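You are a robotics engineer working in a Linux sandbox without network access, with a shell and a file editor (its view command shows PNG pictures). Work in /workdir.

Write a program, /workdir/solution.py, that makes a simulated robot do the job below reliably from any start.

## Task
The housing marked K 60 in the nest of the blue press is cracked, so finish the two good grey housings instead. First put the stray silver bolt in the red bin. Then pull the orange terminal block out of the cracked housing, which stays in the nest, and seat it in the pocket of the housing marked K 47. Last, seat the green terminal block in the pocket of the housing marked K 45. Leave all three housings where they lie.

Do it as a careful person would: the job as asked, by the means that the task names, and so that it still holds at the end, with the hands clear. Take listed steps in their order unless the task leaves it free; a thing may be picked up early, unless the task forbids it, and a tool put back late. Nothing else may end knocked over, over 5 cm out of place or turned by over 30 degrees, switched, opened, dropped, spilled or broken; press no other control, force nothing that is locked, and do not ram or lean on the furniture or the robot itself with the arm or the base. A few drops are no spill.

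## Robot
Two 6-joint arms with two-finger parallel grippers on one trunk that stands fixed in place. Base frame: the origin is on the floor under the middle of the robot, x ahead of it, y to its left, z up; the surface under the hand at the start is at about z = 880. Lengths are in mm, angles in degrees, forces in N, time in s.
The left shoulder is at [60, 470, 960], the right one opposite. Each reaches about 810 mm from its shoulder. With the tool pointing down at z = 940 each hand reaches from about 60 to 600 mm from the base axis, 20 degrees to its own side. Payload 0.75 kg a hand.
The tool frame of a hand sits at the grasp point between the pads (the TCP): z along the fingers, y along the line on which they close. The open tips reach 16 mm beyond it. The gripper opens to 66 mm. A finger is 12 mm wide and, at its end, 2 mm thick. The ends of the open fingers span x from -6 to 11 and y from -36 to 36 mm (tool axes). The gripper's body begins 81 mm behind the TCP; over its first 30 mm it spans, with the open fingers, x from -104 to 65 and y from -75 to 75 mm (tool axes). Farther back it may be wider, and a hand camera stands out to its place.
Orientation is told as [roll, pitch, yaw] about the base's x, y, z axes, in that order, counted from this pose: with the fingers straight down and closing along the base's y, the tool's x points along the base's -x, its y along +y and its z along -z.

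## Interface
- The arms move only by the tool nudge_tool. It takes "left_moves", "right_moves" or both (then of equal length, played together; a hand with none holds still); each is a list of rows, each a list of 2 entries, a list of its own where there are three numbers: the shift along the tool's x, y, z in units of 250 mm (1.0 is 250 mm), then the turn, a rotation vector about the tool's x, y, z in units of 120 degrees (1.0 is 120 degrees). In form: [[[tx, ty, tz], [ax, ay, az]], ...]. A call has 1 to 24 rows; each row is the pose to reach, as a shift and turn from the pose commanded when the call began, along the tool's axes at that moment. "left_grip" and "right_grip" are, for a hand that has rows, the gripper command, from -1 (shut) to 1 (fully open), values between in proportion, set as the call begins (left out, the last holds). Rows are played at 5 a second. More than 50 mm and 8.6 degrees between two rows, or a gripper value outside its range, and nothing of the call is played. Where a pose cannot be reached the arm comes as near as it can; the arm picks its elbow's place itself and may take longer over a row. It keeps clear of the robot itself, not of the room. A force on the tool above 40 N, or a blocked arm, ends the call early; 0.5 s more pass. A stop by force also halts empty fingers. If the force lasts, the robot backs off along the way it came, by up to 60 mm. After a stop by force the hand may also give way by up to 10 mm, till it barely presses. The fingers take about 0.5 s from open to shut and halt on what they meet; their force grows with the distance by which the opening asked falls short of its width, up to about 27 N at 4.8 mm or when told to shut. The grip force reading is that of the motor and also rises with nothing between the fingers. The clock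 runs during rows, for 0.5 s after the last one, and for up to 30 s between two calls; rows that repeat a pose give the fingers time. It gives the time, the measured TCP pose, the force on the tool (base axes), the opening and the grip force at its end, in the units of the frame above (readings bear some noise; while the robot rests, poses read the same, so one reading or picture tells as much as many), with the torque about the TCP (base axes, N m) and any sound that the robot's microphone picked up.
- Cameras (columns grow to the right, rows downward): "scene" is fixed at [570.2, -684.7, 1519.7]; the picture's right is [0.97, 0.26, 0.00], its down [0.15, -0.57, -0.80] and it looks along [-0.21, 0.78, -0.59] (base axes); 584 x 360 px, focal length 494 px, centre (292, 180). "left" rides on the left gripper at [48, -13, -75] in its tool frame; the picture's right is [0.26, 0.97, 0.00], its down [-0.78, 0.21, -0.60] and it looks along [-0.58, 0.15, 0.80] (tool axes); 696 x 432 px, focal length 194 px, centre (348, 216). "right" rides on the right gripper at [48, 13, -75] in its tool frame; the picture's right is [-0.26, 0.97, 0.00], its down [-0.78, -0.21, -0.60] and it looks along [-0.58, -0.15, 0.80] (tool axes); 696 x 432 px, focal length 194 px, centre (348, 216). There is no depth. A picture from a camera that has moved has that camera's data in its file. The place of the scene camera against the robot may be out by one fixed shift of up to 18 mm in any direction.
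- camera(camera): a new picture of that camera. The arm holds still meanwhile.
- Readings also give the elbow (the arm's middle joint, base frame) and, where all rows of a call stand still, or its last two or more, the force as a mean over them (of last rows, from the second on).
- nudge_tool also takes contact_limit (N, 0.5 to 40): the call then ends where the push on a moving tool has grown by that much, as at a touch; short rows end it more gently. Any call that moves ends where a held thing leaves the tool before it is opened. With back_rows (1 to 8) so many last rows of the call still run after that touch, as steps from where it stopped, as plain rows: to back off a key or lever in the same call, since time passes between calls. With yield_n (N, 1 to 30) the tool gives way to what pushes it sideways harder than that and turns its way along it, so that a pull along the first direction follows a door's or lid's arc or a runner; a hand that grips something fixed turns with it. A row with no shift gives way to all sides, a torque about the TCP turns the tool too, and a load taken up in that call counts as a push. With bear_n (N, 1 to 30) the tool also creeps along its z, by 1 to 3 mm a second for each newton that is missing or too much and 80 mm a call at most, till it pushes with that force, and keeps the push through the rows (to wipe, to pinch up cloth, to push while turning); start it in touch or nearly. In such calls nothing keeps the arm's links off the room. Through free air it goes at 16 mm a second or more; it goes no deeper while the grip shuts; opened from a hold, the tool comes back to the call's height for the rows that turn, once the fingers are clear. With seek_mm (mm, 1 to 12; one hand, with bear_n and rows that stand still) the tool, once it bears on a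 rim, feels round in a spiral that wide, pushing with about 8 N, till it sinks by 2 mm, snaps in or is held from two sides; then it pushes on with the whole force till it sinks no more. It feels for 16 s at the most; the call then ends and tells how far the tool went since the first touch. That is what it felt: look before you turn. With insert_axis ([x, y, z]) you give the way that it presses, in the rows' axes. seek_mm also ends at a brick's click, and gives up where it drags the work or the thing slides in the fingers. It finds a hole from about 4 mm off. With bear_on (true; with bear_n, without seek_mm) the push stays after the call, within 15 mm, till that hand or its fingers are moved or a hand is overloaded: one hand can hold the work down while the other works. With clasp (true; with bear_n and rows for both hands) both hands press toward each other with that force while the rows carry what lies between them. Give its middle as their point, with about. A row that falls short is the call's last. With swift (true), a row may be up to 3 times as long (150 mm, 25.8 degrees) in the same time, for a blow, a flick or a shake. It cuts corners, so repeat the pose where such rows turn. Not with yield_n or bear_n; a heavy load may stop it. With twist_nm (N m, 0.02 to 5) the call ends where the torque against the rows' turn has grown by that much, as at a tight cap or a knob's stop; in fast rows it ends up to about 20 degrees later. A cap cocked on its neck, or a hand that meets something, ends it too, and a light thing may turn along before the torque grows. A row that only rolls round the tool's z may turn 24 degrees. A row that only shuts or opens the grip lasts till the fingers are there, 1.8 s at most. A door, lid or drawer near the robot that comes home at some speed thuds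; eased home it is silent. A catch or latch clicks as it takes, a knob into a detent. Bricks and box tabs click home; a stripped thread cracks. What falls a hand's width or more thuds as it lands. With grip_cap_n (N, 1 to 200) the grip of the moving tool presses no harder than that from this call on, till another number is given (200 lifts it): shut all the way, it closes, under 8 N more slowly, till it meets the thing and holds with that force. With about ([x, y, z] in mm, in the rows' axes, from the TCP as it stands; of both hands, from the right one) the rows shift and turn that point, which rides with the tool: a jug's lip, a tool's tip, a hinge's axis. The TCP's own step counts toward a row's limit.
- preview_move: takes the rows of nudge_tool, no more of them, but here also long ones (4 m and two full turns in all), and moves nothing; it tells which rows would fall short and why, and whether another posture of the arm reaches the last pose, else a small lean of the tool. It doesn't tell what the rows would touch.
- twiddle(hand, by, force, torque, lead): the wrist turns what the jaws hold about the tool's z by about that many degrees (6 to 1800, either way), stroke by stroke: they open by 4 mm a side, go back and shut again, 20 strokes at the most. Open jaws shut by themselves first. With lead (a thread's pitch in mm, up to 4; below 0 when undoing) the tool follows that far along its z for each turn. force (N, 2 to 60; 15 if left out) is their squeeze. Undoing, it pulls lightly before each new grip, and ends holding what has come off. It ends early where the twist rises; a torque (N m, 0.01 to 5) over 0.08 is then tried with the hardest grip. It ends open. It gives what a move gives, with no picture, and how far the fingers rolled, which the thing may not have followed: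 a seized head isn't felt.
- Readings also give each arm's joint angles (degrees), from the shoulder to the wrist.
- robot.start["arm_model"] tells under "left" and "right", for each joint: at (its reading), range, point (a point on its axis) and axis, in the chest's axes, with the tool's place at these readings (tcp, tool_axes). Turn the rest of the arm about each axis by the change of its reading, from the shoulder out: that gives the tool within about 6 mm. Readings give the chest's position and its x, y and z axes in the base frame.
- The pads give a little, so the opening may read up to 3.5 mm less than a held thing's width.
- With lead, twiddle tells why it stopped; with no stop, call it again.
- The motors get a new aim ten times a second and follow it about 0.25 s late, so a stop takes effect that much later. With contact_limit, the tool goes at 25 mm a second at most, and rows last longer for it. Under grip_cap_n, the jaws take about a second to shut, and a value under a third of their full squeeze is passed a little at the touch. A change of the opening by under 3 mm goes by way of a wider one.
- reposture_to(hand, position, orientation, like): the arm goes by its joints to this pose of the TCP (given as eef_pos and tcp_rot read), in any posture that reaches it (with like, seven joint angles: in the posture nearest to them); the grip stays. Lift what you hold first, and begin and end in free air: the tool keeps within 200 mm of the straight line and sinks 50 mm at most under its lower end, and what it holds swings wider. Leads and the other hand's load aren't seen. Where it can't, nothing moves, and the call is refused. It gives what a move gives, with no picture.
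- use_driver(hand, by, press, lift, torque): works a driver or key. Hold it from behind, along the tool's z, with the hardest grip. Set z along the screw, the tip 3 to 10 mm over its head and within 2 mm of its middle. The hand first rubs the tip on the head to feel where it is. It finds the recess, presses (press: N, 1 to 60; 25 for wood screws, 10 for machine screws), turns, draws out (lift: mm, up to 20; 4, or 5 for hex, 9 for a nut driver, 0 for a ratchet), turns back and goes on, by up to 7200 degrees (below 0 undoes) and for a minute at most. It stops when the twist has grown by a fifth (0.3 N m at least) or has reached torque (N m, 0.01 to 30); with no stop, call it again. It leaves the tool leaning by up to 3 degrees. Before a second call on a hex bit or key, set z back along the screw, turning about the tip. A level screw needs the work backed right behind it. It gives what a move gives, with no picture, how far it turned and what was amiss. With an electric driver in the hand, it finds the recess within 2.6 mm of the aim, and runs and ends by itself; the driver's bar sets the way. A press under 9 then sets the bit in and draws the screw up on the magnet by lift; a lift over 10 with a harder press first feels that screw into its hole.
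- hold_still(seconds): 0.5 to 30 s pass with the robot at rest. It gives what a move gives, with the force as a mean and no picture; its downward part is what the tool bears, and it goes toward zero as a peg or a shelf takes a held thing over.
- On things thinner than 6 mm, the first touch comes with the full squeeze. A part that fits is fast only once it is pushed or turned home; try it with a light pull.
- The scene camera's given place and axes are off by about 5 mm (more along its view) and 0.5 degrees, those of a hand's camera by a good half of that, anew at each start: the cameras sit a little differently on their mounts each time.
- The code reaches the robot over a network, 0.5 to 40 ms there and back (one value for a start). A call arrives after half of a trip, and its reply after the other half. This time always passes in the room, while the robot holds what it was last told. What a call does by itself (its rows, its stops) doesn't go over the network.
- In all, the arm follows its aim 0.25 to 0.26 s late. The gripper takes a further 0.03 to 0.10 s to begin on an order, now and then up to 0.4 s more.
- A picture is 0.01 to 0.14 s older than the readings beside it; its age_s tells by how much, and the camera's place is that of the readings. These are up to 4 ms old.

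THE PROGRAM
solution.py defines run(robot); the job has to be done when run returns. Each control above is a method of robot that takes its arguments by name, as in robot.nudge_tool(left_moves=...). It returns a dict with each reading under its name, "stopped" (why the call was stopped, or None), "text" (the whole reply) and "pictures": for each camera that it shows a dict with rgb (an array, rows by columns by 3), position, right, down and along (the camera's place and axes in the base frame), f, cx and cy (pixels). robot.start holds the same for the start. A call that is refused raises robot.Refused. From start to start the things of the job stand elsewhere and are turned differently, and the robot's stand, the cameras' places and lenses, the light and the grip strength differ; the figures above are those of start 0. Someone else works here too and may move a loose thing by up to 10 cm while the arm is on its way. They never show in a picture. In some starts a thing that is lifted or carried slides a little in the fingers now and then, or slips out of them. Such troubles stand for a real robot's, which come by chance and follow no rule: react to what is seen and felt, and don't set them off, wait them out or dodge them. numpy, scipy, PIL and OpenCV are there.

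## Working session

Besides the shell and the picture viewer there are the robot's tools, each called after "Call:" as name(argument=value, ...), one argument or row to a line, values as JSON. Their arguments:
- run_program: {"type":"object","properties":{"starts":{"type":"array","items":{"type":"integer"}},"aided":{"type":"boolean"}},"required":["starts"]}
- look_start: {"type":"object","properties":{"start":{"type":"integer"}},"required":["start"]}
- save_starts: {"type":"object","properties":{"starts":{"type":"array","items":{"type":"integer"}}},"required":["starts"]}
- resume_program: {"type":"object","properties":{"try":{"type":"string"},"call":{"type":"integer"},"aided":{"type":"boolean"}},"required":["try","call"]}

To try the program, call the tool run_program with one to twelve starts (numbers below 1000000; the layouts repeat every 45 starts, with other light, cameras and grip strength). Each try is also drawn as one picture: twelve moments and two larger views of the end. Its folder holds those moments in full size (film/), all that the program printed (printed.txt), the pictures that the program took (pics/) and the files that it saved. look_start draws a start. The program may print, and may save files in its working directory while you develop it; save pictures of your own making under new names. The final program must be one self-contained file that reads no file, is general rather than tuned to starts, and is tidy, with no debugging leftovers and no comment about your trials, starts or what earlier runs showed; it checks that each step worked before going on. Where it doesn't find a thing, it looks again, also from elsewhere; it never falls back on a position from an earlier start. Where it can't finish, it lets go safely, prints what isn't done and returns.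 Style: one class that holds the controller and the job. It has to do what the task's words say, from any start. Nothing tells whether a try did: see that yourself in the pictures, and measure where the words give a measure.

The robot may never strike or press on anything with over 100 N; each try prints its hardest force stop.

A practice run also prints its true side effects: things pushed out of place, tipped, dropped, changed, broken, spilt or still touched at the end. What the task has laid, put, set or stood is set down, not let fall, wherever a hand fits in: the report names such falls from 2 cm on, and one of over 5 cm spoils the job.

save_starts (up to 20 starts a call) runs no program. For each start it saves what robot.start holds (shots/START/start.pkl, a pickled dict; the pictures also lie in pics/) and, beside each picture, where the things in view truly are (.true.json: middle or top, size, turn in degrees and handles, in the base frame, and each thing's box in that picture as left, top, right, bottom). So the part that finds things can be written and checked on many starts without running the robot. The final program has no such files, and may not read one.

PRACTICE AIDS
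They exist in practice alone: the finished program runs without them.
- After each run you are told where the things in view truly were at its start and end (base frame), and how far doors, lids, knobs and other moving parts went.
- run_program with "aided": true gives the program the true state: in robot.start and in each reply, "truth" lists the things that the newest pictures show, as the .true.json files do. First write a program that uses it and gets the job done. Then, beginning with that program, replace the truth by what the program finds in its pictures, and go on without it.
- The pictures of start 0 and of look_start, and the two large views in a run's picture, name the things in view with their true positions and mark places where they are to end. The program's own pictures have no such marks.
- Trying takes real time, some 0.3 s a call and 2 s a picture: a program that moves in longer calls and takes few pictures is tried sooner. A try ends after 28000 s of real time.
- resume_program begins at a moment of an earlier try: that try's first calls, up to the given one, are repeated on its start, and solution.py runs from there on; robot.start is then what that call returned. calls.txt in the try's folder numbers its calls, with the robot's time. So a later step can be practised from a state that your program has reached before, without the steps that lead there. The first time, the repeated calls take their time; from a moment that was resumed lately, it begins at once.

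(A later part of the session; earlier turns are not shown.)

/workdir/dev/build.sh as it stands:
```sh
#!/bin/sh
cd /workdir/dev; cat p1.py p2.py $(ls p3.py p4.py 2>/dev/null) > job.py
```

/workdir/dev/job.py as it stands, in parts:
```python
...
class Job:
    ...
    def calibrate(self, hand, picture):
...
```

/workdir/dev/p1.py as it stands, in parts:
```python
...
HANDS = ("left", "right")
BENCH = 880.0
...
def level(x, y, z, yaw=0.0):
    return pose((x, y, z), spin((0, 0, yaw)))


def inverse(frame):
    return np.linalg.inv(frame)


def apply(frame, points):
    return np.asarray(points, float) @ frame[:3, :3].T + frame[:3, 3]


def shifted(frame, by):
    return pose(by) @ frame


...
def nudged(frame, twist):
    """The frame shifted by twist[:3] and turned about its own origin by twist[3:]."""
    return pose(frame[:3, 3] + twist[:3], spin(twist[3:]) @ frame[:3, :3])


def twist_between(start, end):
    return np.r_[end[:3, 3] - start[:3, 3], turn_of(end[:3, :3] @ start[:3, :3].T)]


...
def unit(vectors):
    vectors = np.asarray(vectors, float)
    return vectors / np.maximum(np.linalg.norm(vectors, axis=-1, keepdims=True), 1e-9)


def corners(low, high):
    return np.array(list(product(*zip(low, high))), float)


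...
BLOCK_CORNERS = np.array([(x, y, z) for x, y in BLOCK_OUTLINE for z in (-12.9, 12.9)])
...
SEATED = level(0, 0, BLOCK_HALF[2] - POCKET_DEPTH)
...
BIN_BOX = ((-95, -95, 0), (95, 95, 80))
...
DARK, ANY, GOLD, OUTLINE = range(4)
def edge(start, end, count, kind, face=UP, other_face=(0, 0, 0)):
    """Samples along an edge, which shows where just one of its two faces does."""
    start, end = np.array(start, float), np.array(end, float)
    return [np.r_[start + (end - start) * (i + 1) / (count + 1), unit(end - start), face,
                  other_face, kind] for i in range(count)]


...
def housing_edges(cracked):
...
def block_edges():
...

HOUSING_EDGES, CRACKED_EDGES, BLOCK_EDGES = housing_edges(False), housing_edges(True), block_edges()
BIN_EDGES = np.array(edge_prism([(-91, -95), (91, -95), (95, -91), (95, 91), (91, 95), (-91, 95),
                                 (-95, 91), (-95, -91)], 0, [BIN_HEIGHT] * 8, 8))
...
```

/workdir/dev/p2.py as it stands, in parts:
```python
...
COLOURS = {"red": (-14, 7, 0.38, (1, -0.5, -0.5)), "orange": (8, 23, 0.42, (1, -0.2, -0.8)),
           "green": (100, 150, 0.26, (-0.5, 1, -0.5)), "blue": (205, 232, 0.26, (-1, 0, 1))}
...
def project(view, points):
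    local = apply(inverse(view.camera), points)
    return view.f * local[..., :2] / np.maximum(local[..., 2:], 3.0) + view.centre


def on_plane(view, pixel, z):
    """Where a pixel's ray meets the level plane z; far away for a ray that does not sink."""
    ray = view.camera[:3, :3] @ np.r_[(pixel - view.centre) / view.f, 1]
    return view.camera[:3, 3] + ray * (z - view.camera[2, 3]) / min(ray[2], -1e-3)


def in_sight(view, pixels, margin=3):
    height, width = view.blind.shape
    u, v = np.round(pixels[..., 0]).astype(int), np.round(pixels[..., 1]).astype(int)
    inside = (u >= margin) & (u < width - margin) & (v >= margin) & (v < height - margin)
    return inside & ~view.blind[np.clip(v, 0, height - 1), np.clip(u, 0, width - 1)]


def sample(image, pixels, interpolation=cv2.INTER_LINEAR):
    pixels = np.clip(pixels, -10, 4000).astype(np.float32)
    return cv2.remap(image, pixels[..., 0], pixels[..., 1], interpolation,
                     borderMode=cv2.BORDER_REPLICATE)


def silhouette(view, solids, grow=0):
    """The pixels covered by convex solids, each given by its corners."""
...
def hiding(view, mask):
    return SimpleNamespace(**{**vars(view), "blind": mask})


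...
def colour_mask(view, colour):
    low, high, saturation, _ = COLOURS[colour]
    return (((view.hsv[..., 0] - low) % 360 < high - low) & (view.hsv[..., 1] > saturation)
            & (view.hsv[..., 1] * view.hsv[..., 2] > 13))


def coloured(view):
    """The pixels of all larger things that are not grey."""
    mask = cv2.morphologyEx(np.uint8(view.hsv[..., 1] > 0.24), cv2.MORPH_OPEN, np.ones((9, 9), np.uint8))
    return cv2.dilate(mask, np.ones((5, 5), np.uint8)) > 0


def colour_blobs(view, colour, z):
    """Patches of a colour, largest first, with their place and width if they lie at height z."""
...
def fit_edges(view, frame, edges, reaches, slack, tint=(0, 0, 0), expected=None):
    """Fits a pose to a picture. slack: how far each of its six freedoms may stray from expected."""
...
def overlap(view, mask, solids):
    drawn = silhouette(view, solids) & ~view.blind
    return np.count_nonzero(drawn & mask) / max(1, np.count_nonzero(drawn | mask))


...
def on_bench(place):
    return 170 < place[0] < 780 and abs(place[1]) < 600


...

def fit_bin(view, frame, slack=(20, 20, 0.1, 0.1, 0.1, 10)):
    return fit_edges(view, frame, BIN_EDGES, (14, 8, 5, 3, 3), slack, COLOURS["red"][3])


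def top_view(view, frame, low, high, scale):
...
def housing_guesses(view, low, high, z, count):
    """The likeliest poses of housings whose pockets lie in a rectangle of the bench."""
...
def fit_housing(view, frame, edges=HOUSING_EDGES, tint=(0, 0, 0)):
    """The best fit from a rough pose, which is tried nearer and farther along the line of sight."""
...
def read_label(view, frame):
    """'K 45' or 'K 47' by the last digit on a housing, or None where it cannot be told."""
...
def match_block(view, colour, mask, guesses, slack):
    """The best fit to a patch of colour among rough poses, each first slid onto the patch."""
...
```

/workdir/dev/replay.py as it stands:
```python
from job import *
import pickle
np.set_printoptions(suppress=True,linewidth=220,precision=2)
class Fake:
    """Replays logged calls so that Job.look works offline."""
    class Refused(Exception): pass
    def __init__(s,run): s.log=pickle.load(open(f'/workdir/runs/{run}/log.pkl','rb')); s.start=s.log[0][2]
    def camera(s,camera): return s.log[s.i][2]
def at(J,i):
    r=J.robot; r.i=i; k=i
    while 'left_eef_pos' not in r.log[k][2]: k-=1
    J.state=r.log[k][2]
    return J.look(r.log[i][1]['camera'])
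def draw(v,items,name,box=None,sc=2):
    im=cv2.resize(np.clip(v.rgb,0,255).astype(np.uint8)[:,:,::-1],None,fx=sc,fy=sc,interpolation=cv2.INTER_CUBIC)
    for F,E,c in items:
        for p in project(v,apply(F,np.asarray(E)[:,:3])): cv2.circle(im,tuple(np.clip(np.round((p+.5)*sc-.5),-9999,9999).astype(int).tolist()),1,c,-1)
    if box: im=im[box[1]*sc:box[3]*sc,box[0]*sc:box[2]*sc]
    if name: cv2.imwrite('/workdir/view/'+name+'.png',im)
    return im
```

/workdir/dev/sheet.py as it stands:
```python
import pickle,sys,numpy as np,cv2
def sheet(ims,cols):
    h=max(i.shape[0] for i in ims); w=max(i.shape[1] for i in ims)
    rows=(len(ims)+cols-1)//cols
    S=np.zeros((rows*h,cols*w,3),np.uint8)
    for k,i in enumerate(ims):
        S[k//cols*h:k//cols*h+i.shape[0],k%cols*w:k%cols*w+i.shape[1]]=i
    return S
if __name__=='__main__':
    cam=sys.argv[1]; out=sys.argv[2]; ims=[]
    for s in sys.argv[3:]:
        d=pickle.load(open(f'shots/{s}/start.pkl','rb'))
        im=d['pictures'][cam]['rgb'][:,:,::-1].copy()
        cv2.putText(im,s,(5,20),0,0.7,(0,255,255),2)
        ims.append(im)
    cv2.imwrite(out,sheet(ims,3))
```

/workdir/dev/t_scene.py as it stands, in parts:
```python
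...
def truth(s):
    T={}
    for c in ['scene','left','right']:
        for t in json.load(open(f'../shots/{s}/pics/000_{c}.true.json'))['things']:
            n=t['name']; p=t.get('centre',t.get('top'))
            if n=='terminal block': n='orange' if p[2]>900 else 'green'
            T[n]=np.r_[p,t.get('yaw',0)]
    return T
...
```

View /workdir/view/a.png

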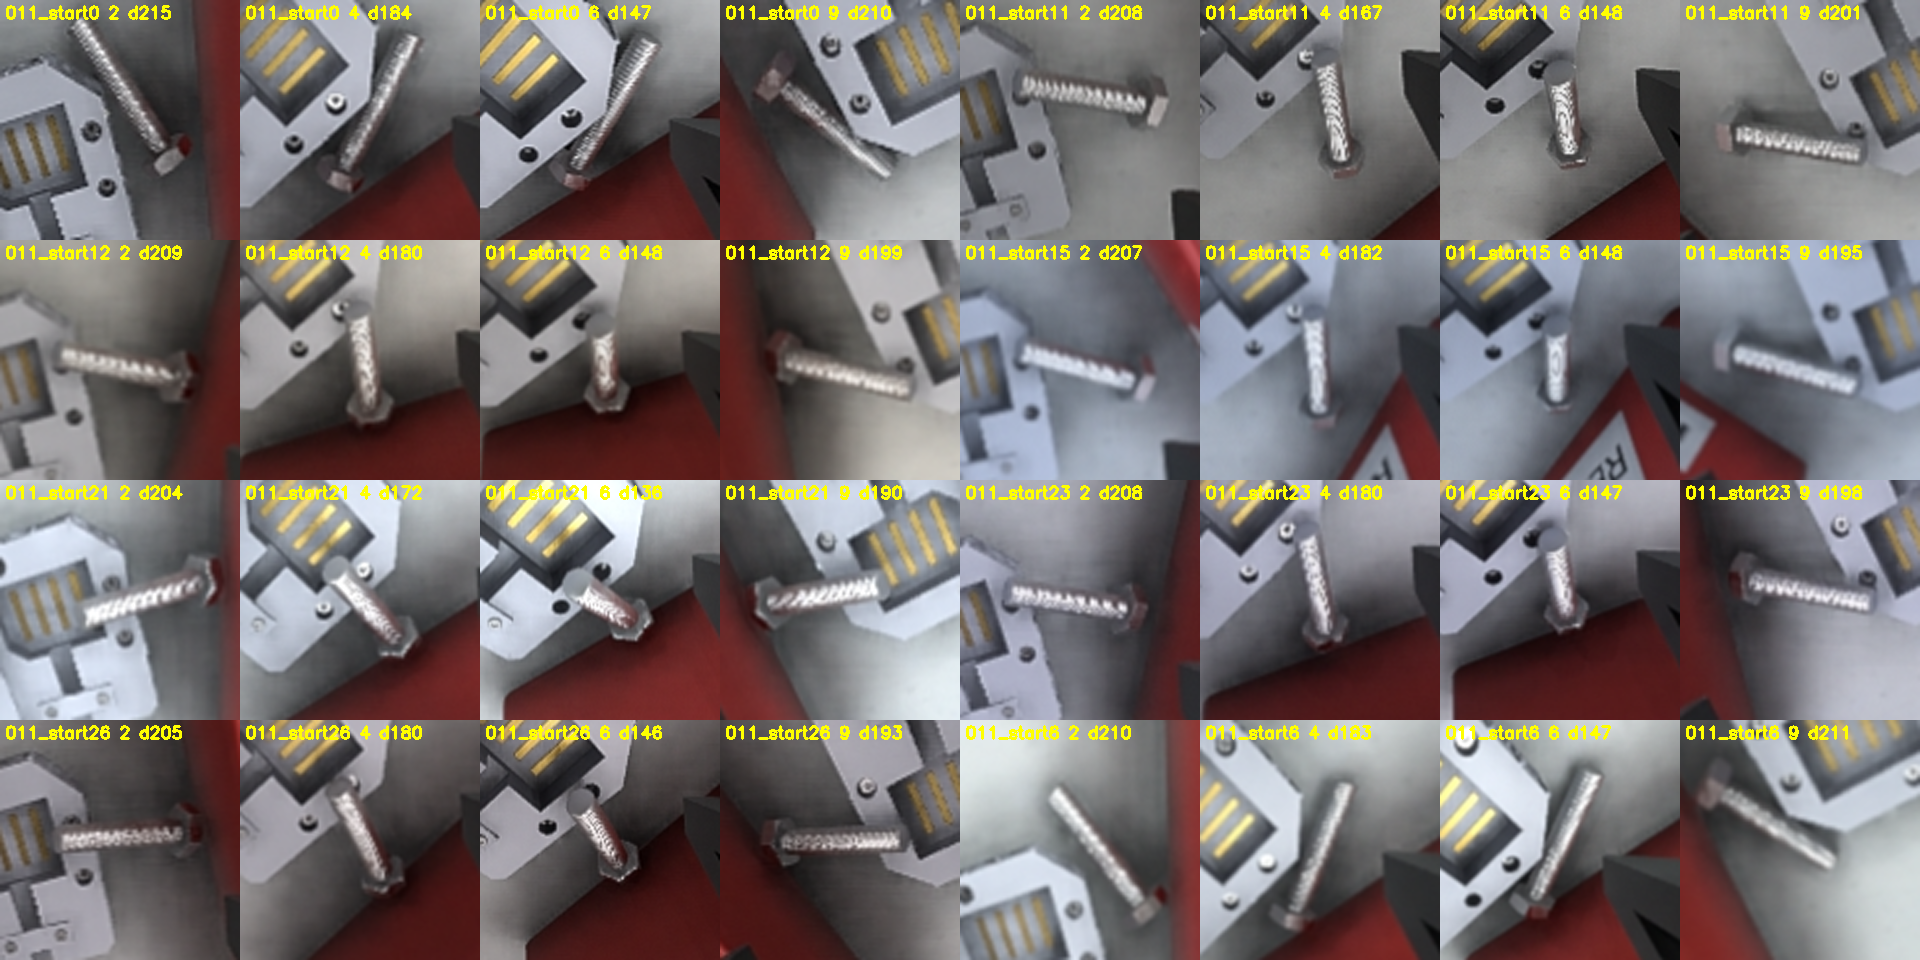

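```bash
cd /workdir/dev
cat >> p2.py <<'E'


def bolt_axes(lies):
    """The directions of bolts, each given as x, y, z of its thread's middle, heading and rise."""
    heading, rise = np.radians(lies[..., 3]), np.radians(lies[..., 4])
    return np.stack([np.cos(heading) * np.cos(rise), np.sin(heading) * np.cos(rise), np.sin(rise)], axis=-1)


def glint(view, lies):
    """How much each lie looks like a thread: a bright, speckled ridge of the right length."""
    axes = bolt_axes(lies)
    across = unit(np.cross(axes, lies[:, :3] - view.camera[:3, 3]))
    steps = np.array(list(product(np.arange(-39, 40, 2), (-5, -1, 1, 5))), float)
    pixels = project(view, lies[:, None, :3] + steps @ np.stack([axes, across], axis=1))
    shade = np.log(sample(view.rgb, pixels).min(axis=2) + 30).reshape(len(lies), 10, 4, 4)
    seen = in_sight(view, pixels).reshape(shade.shape)[..., 1:3].all(axis=(2, 3))
    middle, flanks = shade[..., 1:3].mean(axis=(2, 3)), shade[..., ::3].mean(axis=2)
    ridge = np.tanh((middle - 0.7 * flanks.max(axis=2) - 0.3 * flanks.min(axis=2)) / 0.4) * seen
    speckle = np.tanh(np.abs(np.diff(shade[..., 1:3], axis=2)).mean(axis=(2, 3)) / 0.03)
    thread = (ridge * speckle)[:, 2:8]
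    beyond = np.maximum(ridge[:, [0, 1, 8, 9]], 0).mean(axis=1)
    return (thread.mean(axis=1) + np.sort(thread, axis=1)[:, 1]) / 2 - 0.6 * beyond


def refine_bolt(views, lie, spread):
    """The lie near a rough one that glints most in all views, and its mean glint."""
    def rating(lies):
        resting = BENCH + 8 + 28 * np.abs(bolt_axes(lies)[:, 2])
        return (np.mean([glint(view, lies) for view in views], axis=0)
                - 0.04 * np.tanh(np.abs(lies[:, 2] - resting) / 10)
                - 0.002 * np.sum(((lies - lie) / spread) ** 2, axis=1))

    chance, best = np.random.default_rng(0), lie
    for shrink in (1, 0.7, 0.5, 0.3, 0.2, 0.1):
        lies = np.vstack([best, best + chance.normal(size=(250, 5)) * spread * shrink])
        best = lies[rating(lies).argmax()]
    return best, np.mean([glint(view, best[None])[0] for view in views])


def find_bolt(views):
    """The lie that looks most like the bolt in several views of one place, and its glint."""
    guesses = []
    for view in views:
        shade = np.log(cv2.GaussianBlur(view.rgb.min(axis=2), (0, 0), 1.2) + 30)
        bright = cv2.morphologyEx(shade, cv2.MORPH_TOPHAT, np.ones((13, 13), np.uint8)) * ~view.blind
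        peaks = np.argwhere((bright > 0.1) & (bright == cv2.dilate(bright, np.ones((5, 5), np.uint8))))
        lies = np.array([np.r_[place, heading, rise] for pixel in peaks[:, ::-1]
                         for rise, height in ((0, 8), (25, 20))
                         for place in [on_plane(view, pixel, BENCH + height)]
                         if on_bench(place) and np.linalg.norm(place - view.camera[:3, 3]) < 330
                         for heading in range(0, 360 if rise else 180, 12)])[:30000]
        scores = glint(view, lies) if len(lies) else []
        for _ in range(min(3, len(lies))):
            guesses.append(refine_bolt([view], lies[scores.argmax()], (8, 8, 0.1, 6, 0.1))[0])
            scores[np.linalg.norm(lies[:, :2] - guesses[-1][:2], axis=1) < 25] = -1
    results = [refine_bolt(views, guess, (6, 6, 8, 10, 20)) for guess in guesses]
    return max(results, key=lambda result: result[1], default=(None, 0.0))
E
sh build.sh; cat > t7.py <<'E'
from replay import *
import os,time,job
for run in sorted(os.listdir('../runs')):
    if not run.startswith('011'): continue
    J=Job(Fake(run)); L=J.robot.log
    for k in HANDS: J.calibrate(k,J.robot.start['pictures'][k])
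    T={t['name']:t for t in L[0][2]['truth']}; K=T['K 47 pocket']; H0=level(*K['top'][:2],900,K['yaw']); views=[]; o=[]
    for i,(n,kw,_) in enumerate(L):
        if n=='camera' and kw['camera']=='right':
            v=at(J,i); fs=[fit_housing(hiding(v,v.blind|coloured(v)),g) for g in housing_guesses(v,H0[:2,3]-120,H0[:2,3]+120,900,1)]; f=max(fs,key=lambda f:f.marks)
            o.append('%d %s'%(f.marks,read_label(v,f.pose))); e=twist_between(H0,f.pose)
            v.camera=H0@inverse(f.pose)@v.camera; views.append(v)
    print(run,o,e); t0=time.time()
    views=[hiding(v,v.blind|cv2.erode(np.uint8(coloured(v)),np.ones((7,7)))>0) for v in views]
    V=[views[0],views[1],views[3]]
    lie,sc=find_bolt(V); b=T['bolt']; print('   ',lie,'%.2f'%sc,'true',b['centre'],b['yaw'],b['tilt'],np.array([glint(v,lie[None])[0] for v in views]),'%.1fs'%(time.time()-t0))
    V=[hiding(v,v.blind|silhouette(v,[lie[:3]+np.outer([-30,30],bolt_axes(lie))],8)) for v in V]
    lie,sc=find_bolt(V); print('    false',lie,'%.2f'%sc)
E
python t7.py
```

```text
011_start0 ['121 K 47', '116 K 47', '100 None', '117 K 47'] [-2.21  2.17 -0.04  1.38  0.83  1.84]
    [ 408.46 -168.15  888.29  199.75   -1.3 ] 0.78 true [411.0, -170.0, 888.0] -155.0 60 [0.84 0.73 0.5  0.77] 1.5s
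    false [ 419.89 -187.65  902.33  177.     29.  ] 0.34
011_start11 ['116 K 47', '106 K 47', '89 None', '99 K 47'] [-4.3   4.62 -0.94  2.45  1.55  2.33]
    [422.12 -61.01 899.54 239.41  13.64] 0.82 true [424.0, -60.0, 899.0] -118.0 64 [0.8  0.92 0.84 0.75] 1.5s
    false [ 430.18 -101.79  894.19   -4.56   12.95] 0.30
011_start12 ['102 K 47', '92 K 47', '79 K 47', '101 K 47'] [-0.31  0.78 -0.34  0.44 -0.34 -0.67]
    [ 422.36 -160.39  900.95   59.71  -27.97] 0.79 true [424.0, -160.0, 899.0] -117.0 64 [0.79 0.8  0.7  0.77] 1.5s
    false [ 432.85 -201.36  895.99   -6.26   12.53] 0.26
011_start15 ['88 K 47', '81 K 47', '63 K 47', '81 K 47'] [ 0.1   3.34 -0.95  0.81 -1.32 -3.28]
    [ 422.19 -259.97  900.75   57.84  -13.78] 0.72 true [424.0, -260.0, 899.0] -118.0 64 [0.71 0.76 0.71 0.7 ] 1.3s
    false [ 438.04 -204.66  898.94  210.48    7.07] 0.36
011_start21 ['114 K 47', '101 K 47', '88 K 47', '92 K 47'] [ 3.22  7.95 -0.79  1.77 -2.54  1.79]
    [ 422.31 -167.73  903.98  262.83   42.94] 0.75 true [421.0, -171.0, 904.0] -102.0 41 [0.62 0.82 0.09 0.81] 1.3s
    false [ 433.05 -216.08  895.15    5.72   15.25] 0.17
011_start23 ['116 K 47', '109 K 47', '88 K 47', '104 K 47'] [ 4.76 -3.15 -0.07 -1.3  -1.28  3.19]
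    [ 422.4  -161.3   900.01   59.04  -14.01] 0.79 true [424.0, -160.0, 899.0] -118.0 64 [0.82 0.89 0.52 0.67] 1.2s
    false [ 430.68 -201.38  896.79   -6.06   16.5 ] 0.29
011_start26 ['118 K 47', '116 K 47', '98 None', '105 K 47'] [ 0.38  3.06  0.44  0.75 -0.75 -0.14]
    [ 424.11 -263.1   899.87  248.6    22.67] 0.90 true [425.0, -264.0, 901.0] -105.0 49 [0.86 0.9  0.79 0.93] 1.3s
    false [ 428.87 -301.89  895.77   -3.79   16.2 ] 0.26
011_start6 ['107 K 47', '97 K 47', '78 K 47', '93 K 47'] [ 7.98  8.64 -2.54  0.34 -4.2   2.77]
    [ 401.42 -168.21  889.98  207.81   -2.56] 0.76 true [402.0, -167.0, 889.0] -155.0 0 [0.76 0.75 0.8  0.77] 1.3s
    false [ 413.71 -186.73  898.9    -7.09   23.25] 0.22
```

```bash
cd /workdir/dev; python - <<'E'
s=open('p2.py').read()
a=s.index("    chance, best = np.random.default_rng(0), lie"); b=s.index("    return best, np.mean([glint")
s=s[:a]+'''    chance, best, scatter = np.random.default_rng(0), lie, np.diag(np.square(spread))
    for _ in range(9):
        lies = chance.multivariate_normal(best, scatter, 250)
        elite = lies[np.argsort(-rating(lies))[:20]]
        best, scatter = elite.mean(axis=0), 1.5 * np.cov(elite.T)
'''+s[b:]
s=s.replace("(-5, -1, 1, 5))), float)","(-4.7, -1, 1, 4.7))), float)")
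s=s.replace('''def fit_bin(view, frame, slack=(20, 20, 0.1, 0.1, 0.1, 10)):
    return fit_edges(view, frame, BIN_EDGES, (14, 8, 5, 3, 3), slack, COLOURS["red"][3])''','''def fit_bin(view, frame, slack=(20, 20, 0.1, 0.1, 0.1, 10)):
    fit = fit_edges(view, frame, BIN_EDGES, (40, 25, 14, 8, 5, 3, 3), slack, COLOURS["red"][3])
    fit.cover = overlap(view, colour_mask(view, "red") & ~view.blind, [apply(fit.pose, corners(*BIN_BOX))])
    return fit''')
open('p2.py','w').write(s)
s=open('p1.py').read()
s=s.replace('''HOUSING_EDGES, CRACKED_EDGES, BLOCK_EDGES = housing_edges(False), housing_edges(True), block_edges()
''','''def nest_edges():
    """The edges of the housing in the nest that its block cannot hide, with those of its sides."""
    samples = [s for s in housing_edges(cracked=True) if abs(s[0]) > 21 or s[1] < -16]
    for start, end in (((25, -23, 4), (72, -23, 4)), ((25, -23, 0), (72, -23, 0)),
                       ((-17, -27, -11.5), (68, -27, -11.5))):
        samples += edge(start, end, 12, ANY, (0, -1, 0))
    return np.array(samples)


HOUSING_EDGES, NEST_EDGES, BLOCK_EDGES = housing_edges(cracked=False), nest_edges(), block_edges()
SEATED_EDGES = BLOCK_EDGES[BLOCK_EDGES[:, 2] > 1] + np.eye(13)[2] * SEATED[2, 3]
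''')
open('p1.py','w').write(s)
E
sh build.sh; python t7.py | grep -v start; cat > t8.py <<'E'
from replay import *
from sheet import sheet
from t_scene import truth
import os,time,job
ims=[]
for run in sorted(os.listdir('../runs')):
    if not run.startswith('011'): continue
    J=Job(Fake(run)); L=J.robot.log; T=truth(int(run[9:]))
    for k in HANDS: J.calibrate(k,J.robot.start['pictures'][k])
    G0=level(*T['green']); B0=level(*T['red reject bin'][:2],880,T['red reject bin'][3]); N0=level(*T['orange'][:2],930,-90); print(run)
    for i,(n,kw,_) in enumerate(L):
        if n!='camera': continue
        v=at(J,i); t0=time.time(); o=[]
        fb=fit_bin(v,nudged(B0,np.array([15,-15,0,0,0,3.])),(20,20,5,2,2,10)); o+=['bin',twist_between(B0,fb.pose).round(1),'%.2f %d %.2f'%(fb.share,fb.count,fb.cover)]
        if kw['camera']=='left':
            b=[b for b in colour_blobs(v,'green',893) if np.linalg.norm(b.place-G0[:3,3])<100]
            if not b: print('no green'); continue
            b=b[0]; f=match_block(v,'green',b.mask,[level(*b.place,y) for y in range(0,360,20)],(10,10,10,2,2,20))
            o+=['green',twist_between(G0,f.pose).round(1),'%.2f %.2f %d'%(f.share,f.cover,f.marks)]
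            fn=fit_housing(v,shifted(N0,(5,5,0)),np.vstack([NEST_EDGES,SEATED_EDGES]),COLOURS['orange'][3]); o+=['nest',twist_between(N0,fn.pose).round(),'%.2f %d %d'%(fn.share,fn.count,fn.marks)]
            if i==len(L)-1: ims.append(cv2.resize(draw(v,[(fb.pose,BIN_EDGES,(0,255,255)),(f.pose,BLOCK_CORNERS,(255,0,255))],None,sc=1),None,fx=.68,fy=.68,interpolation=cv2.INTER_AREA))
            print('  ',*o)
        elif i<5: print('  ',*o)
cv2.imwrite('../view/a.png',sheet(ims,4))
E
python t8.py
```

```text
    [ 407.92 -169.2   891.64  202.08   -1.62] 0.80 true [411.0, -170.0, 888.0] -155.0 60 [0.88 0.78 0.56 0.75] 2.0s
    false [ 419.59 -187.71  902.54  177.24   27.97] 0.37
    [422.51 -60.43 898.76  59.04 -15.83] 0.84 true [424.0, -60.0, 899.0] -118.0 64 [0.81 0.93 0.76 0.78] 2.2s
    false [ 429.73 -101.53  894.63   -3.95   15.61] 0.31
    [ 421.51 -161.67  901.06  237.92   23.19] 0.81 true [424.0, -160.0, 899.0] -117.0 64 [0.83 0.86 0.81 0.74] 2.1s
    false [ 429.18 -201.41  895.13  176.28  -15.79] 0.23
    [ 422.21 -260.03  900.98  238.64   16.21] 0.73 true [424.0, -260.0, 899.0] -118.0 64 [0.7  0.77 0.74 0.71] 2.0s
    false [ 439.07 -204.13  902.21   31.11   12.03] 0.38
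    [ 421.9  -172.48  902.84  259.85   25.33] 0.75 true [421.0, -171.0, 904.0] -102.0 41 [0.77 0.71 0.51 0.78] 2.2s
    false [ 435.27 -204.02  897.    267.67   18.39] 0.15
    [ 422.43 -160.1   899.64   57.24  -17.64] 0.81 true [424.0, -160.0, 899.0] -118.0 64 [0.81 0.87 0.87 0.74] 2.3s
    false [ 431.1  -201.53  895.92  354.28   14.29] 0.32
    [ 423.77 -264.94  899.94   71.87  -16.59] 0.91 true [425.0, -264.0, 901.0] -105.0 49 [0.9  0.91 0.67 0.91] 1.9s
    false [ 253.25 -124.62  902.16   60.46   30.61] 0.24
    [ 399.59 -168.91  890.72   27.56    5.89] 0.78 true [402.0, -167.0, 889.0] -155.0 0 [0.8  0.78 0.82 0.75] 1.8s
    false [ 414.58 -186.65  898.3   352.81   27.49] 0.24
011_start0
   bin [-6.  6.  2.  1.  0.  2.] 0.86 42 0.98
   bin [-4.  7.  2.  2.  1.  2.] 0.87 59 0.97
   bin [ 3. -8.  7. -3. -1. -1.] 0.90 36 0.98 green [ 2. -4.  6. -2. -0. -0.] 0.74 0.91 16 nest [-2.  0. 13. -2. -1. -0.] 0.69 151 30
   bin [  3. -10.   6.  -3.  -1.  -1.] 0.92 23 0.98 green [ 1. -3.  6. -2. -1.  0.] 0.83 0.92 18 nest [-4.  2. 12. -3. -0. -1.] 0.85 74 19
011_start11
   bin [10. 12.  1. -0. -0.  2.] 0.75 12 0.99
   bin [-6. 10.  6.  2.  1.  1.] 0.89 39 0.95
   bin [ 1. 11. -4.  0. -3. -2.] 0.82 14 0.96 green [ 5. -5.  3.  2. -2. -2.] 0.60 0.91 11 nest [-1. -0.  5. -1. -1. -2.] 0.51 74 15
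   bin [ 15. -15.   0.   0.   0.   3.] 0.00 0 0.30 green [ 3. -4.  2.  1. -3. -2.] 0.71 0.92 15 nest [-10.   7.   9.   1.  -2.  -3.] 0.44 59 13
011_start12
   bin [ 5.  3. -1.  0. -0. -1.] 0.78 29 0.99
   bin [ 4.  4. -1.  1.  0. -0.] 0.82 50 0.96
   bin [  7. -16.  -0.   0.  -0.   4.] 0.12 1 0.08 green [ 1.  4. -1.  4. -1. -4.] 0.86 0.88 26 nest [5. 5. 0. 0. 0. 0.] 0.00 0 0
   bin [ 15. -15.   0.   0.   0.   3.] 0.00 0 0.00 green [ 1.  3. -1.  4. -1. -4.] 0.81 0.90 22 nest [5. 5. 0. 0. 0. 0.] 0.00 0 0
011_start15
   bin [ 5.  9.  0. -0. -0.  2.] 0.32 7 0.99
   bin [13.  7.  1.  0.  0. -2.] 0.90 46 0.81
   bin [ 3. -0. -2.  0.  0. -0.] 0.87 33 0.98 green [-0.  6.  0.  1.  0. -0.] 0.88 0.86 25 nest [-2.  7. -1.  0. -0. -0.] 0.63 187 42
   bin [ 2.  0. -1.  1.  0. -0.] 0.91 29 0.98 green [ 1.  6.  0.  1.  0. -1.] 0.85 0.90 23 nest [ 0.  5. -2.  0.  0. -1.] 0.80 145 28
011_start21
   bin [ 5. 12. -2.  1. -0.  2.] 0.82 27 0.98
   bin [-2. 11.  4.  2. -2.  2.] 0.82 56 0.94
   bin [ 15. -15.   0.   0.   0.   6.] 0.76 13 0.80 green [-2.  0. -0. -1.  2.  5.] 0.84 0.84 15 nest [ 6. 15.  3. -2.  2.  4.] 0.65 187 45
   bin [ 15. -16.   0.   0.   0.   6.] 0.88 14 0.66 green [-2.  0. -0. -1.  2.  5.] 0.79 0.84 11 nest [ 8. 15.  2. -3.  2.  4.] 0.64 185 36
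011_start23
   bin [-3.  1. -3. -1. -1.  3.] 0.79 26 0.98
   bin [-4.  3. -5. -1. -1.  4.] 0.87 53 0.96
   bin [ -2. -12.   1.  -2.   2.  -2.] 0.73 40 0.94 green [-5. -3.  3. -1.  2. -2.] 0.82 0.86 28 nest [-20.  11.  10.  -3.   3.  -2.] 0.54 159 18
   bin [-7. -7.  6. -5. -2.  0.] 0.68 32 0.93 green [-4. -2.  3. -0.  2. -2.] 0.73 0.87 23 nest [-15.   9.   7.  -2.   3.  -1.] 0.52 154 29
011_start26
   bin [10. 25.  1. -0.  0. -0.] 0.88 14 0.93
   bin [ 2.  6.  3.  1. -1. -1.] 0.84 56 0.94
   bin [ 15. -15.   0.   0.   0.   3.] 0.00 0 0.21 green [ 4. 13. -2.  4.  1. -2.] 0.83 0.85 19 nest [11. 16. -2. -1.  1.  4.] 0.16 48 -41
   bin [ 15. -15.   0.   0.   0.   3.] 0.00 0 0.22 green [ 4. 13. -1.  4.  1. -2.] 0.77 0.85 16 nest [-1. 32.  3.  1. -3.  7.] 0.19 56 -35
011_start6
   bin [ 2.  8. -0. -1. -0.  4.] 0.78 21 0.98
   bin [ 0. 10. -5.  0. -4.  4.] 0.71 49 0.93
   bin [ 15. -15.   0.   0.   0.   3.] 0.00 0 0.00 green [ 1.  0. -1.  2. -1. -1.] 0.77 0.88 18 nest [  9. -11. -10.   2.  -2.  -5.] 0.52 45 4
   bin [ 15. -15.   0.   0.   0.   3.] 0.00 0 0.00 green [ 0. -0. -1.  2. -1. -2.] 0.83 0.91 22 nest [5. 5. 0. 0. 0. 0.] 0.00 0 0
```

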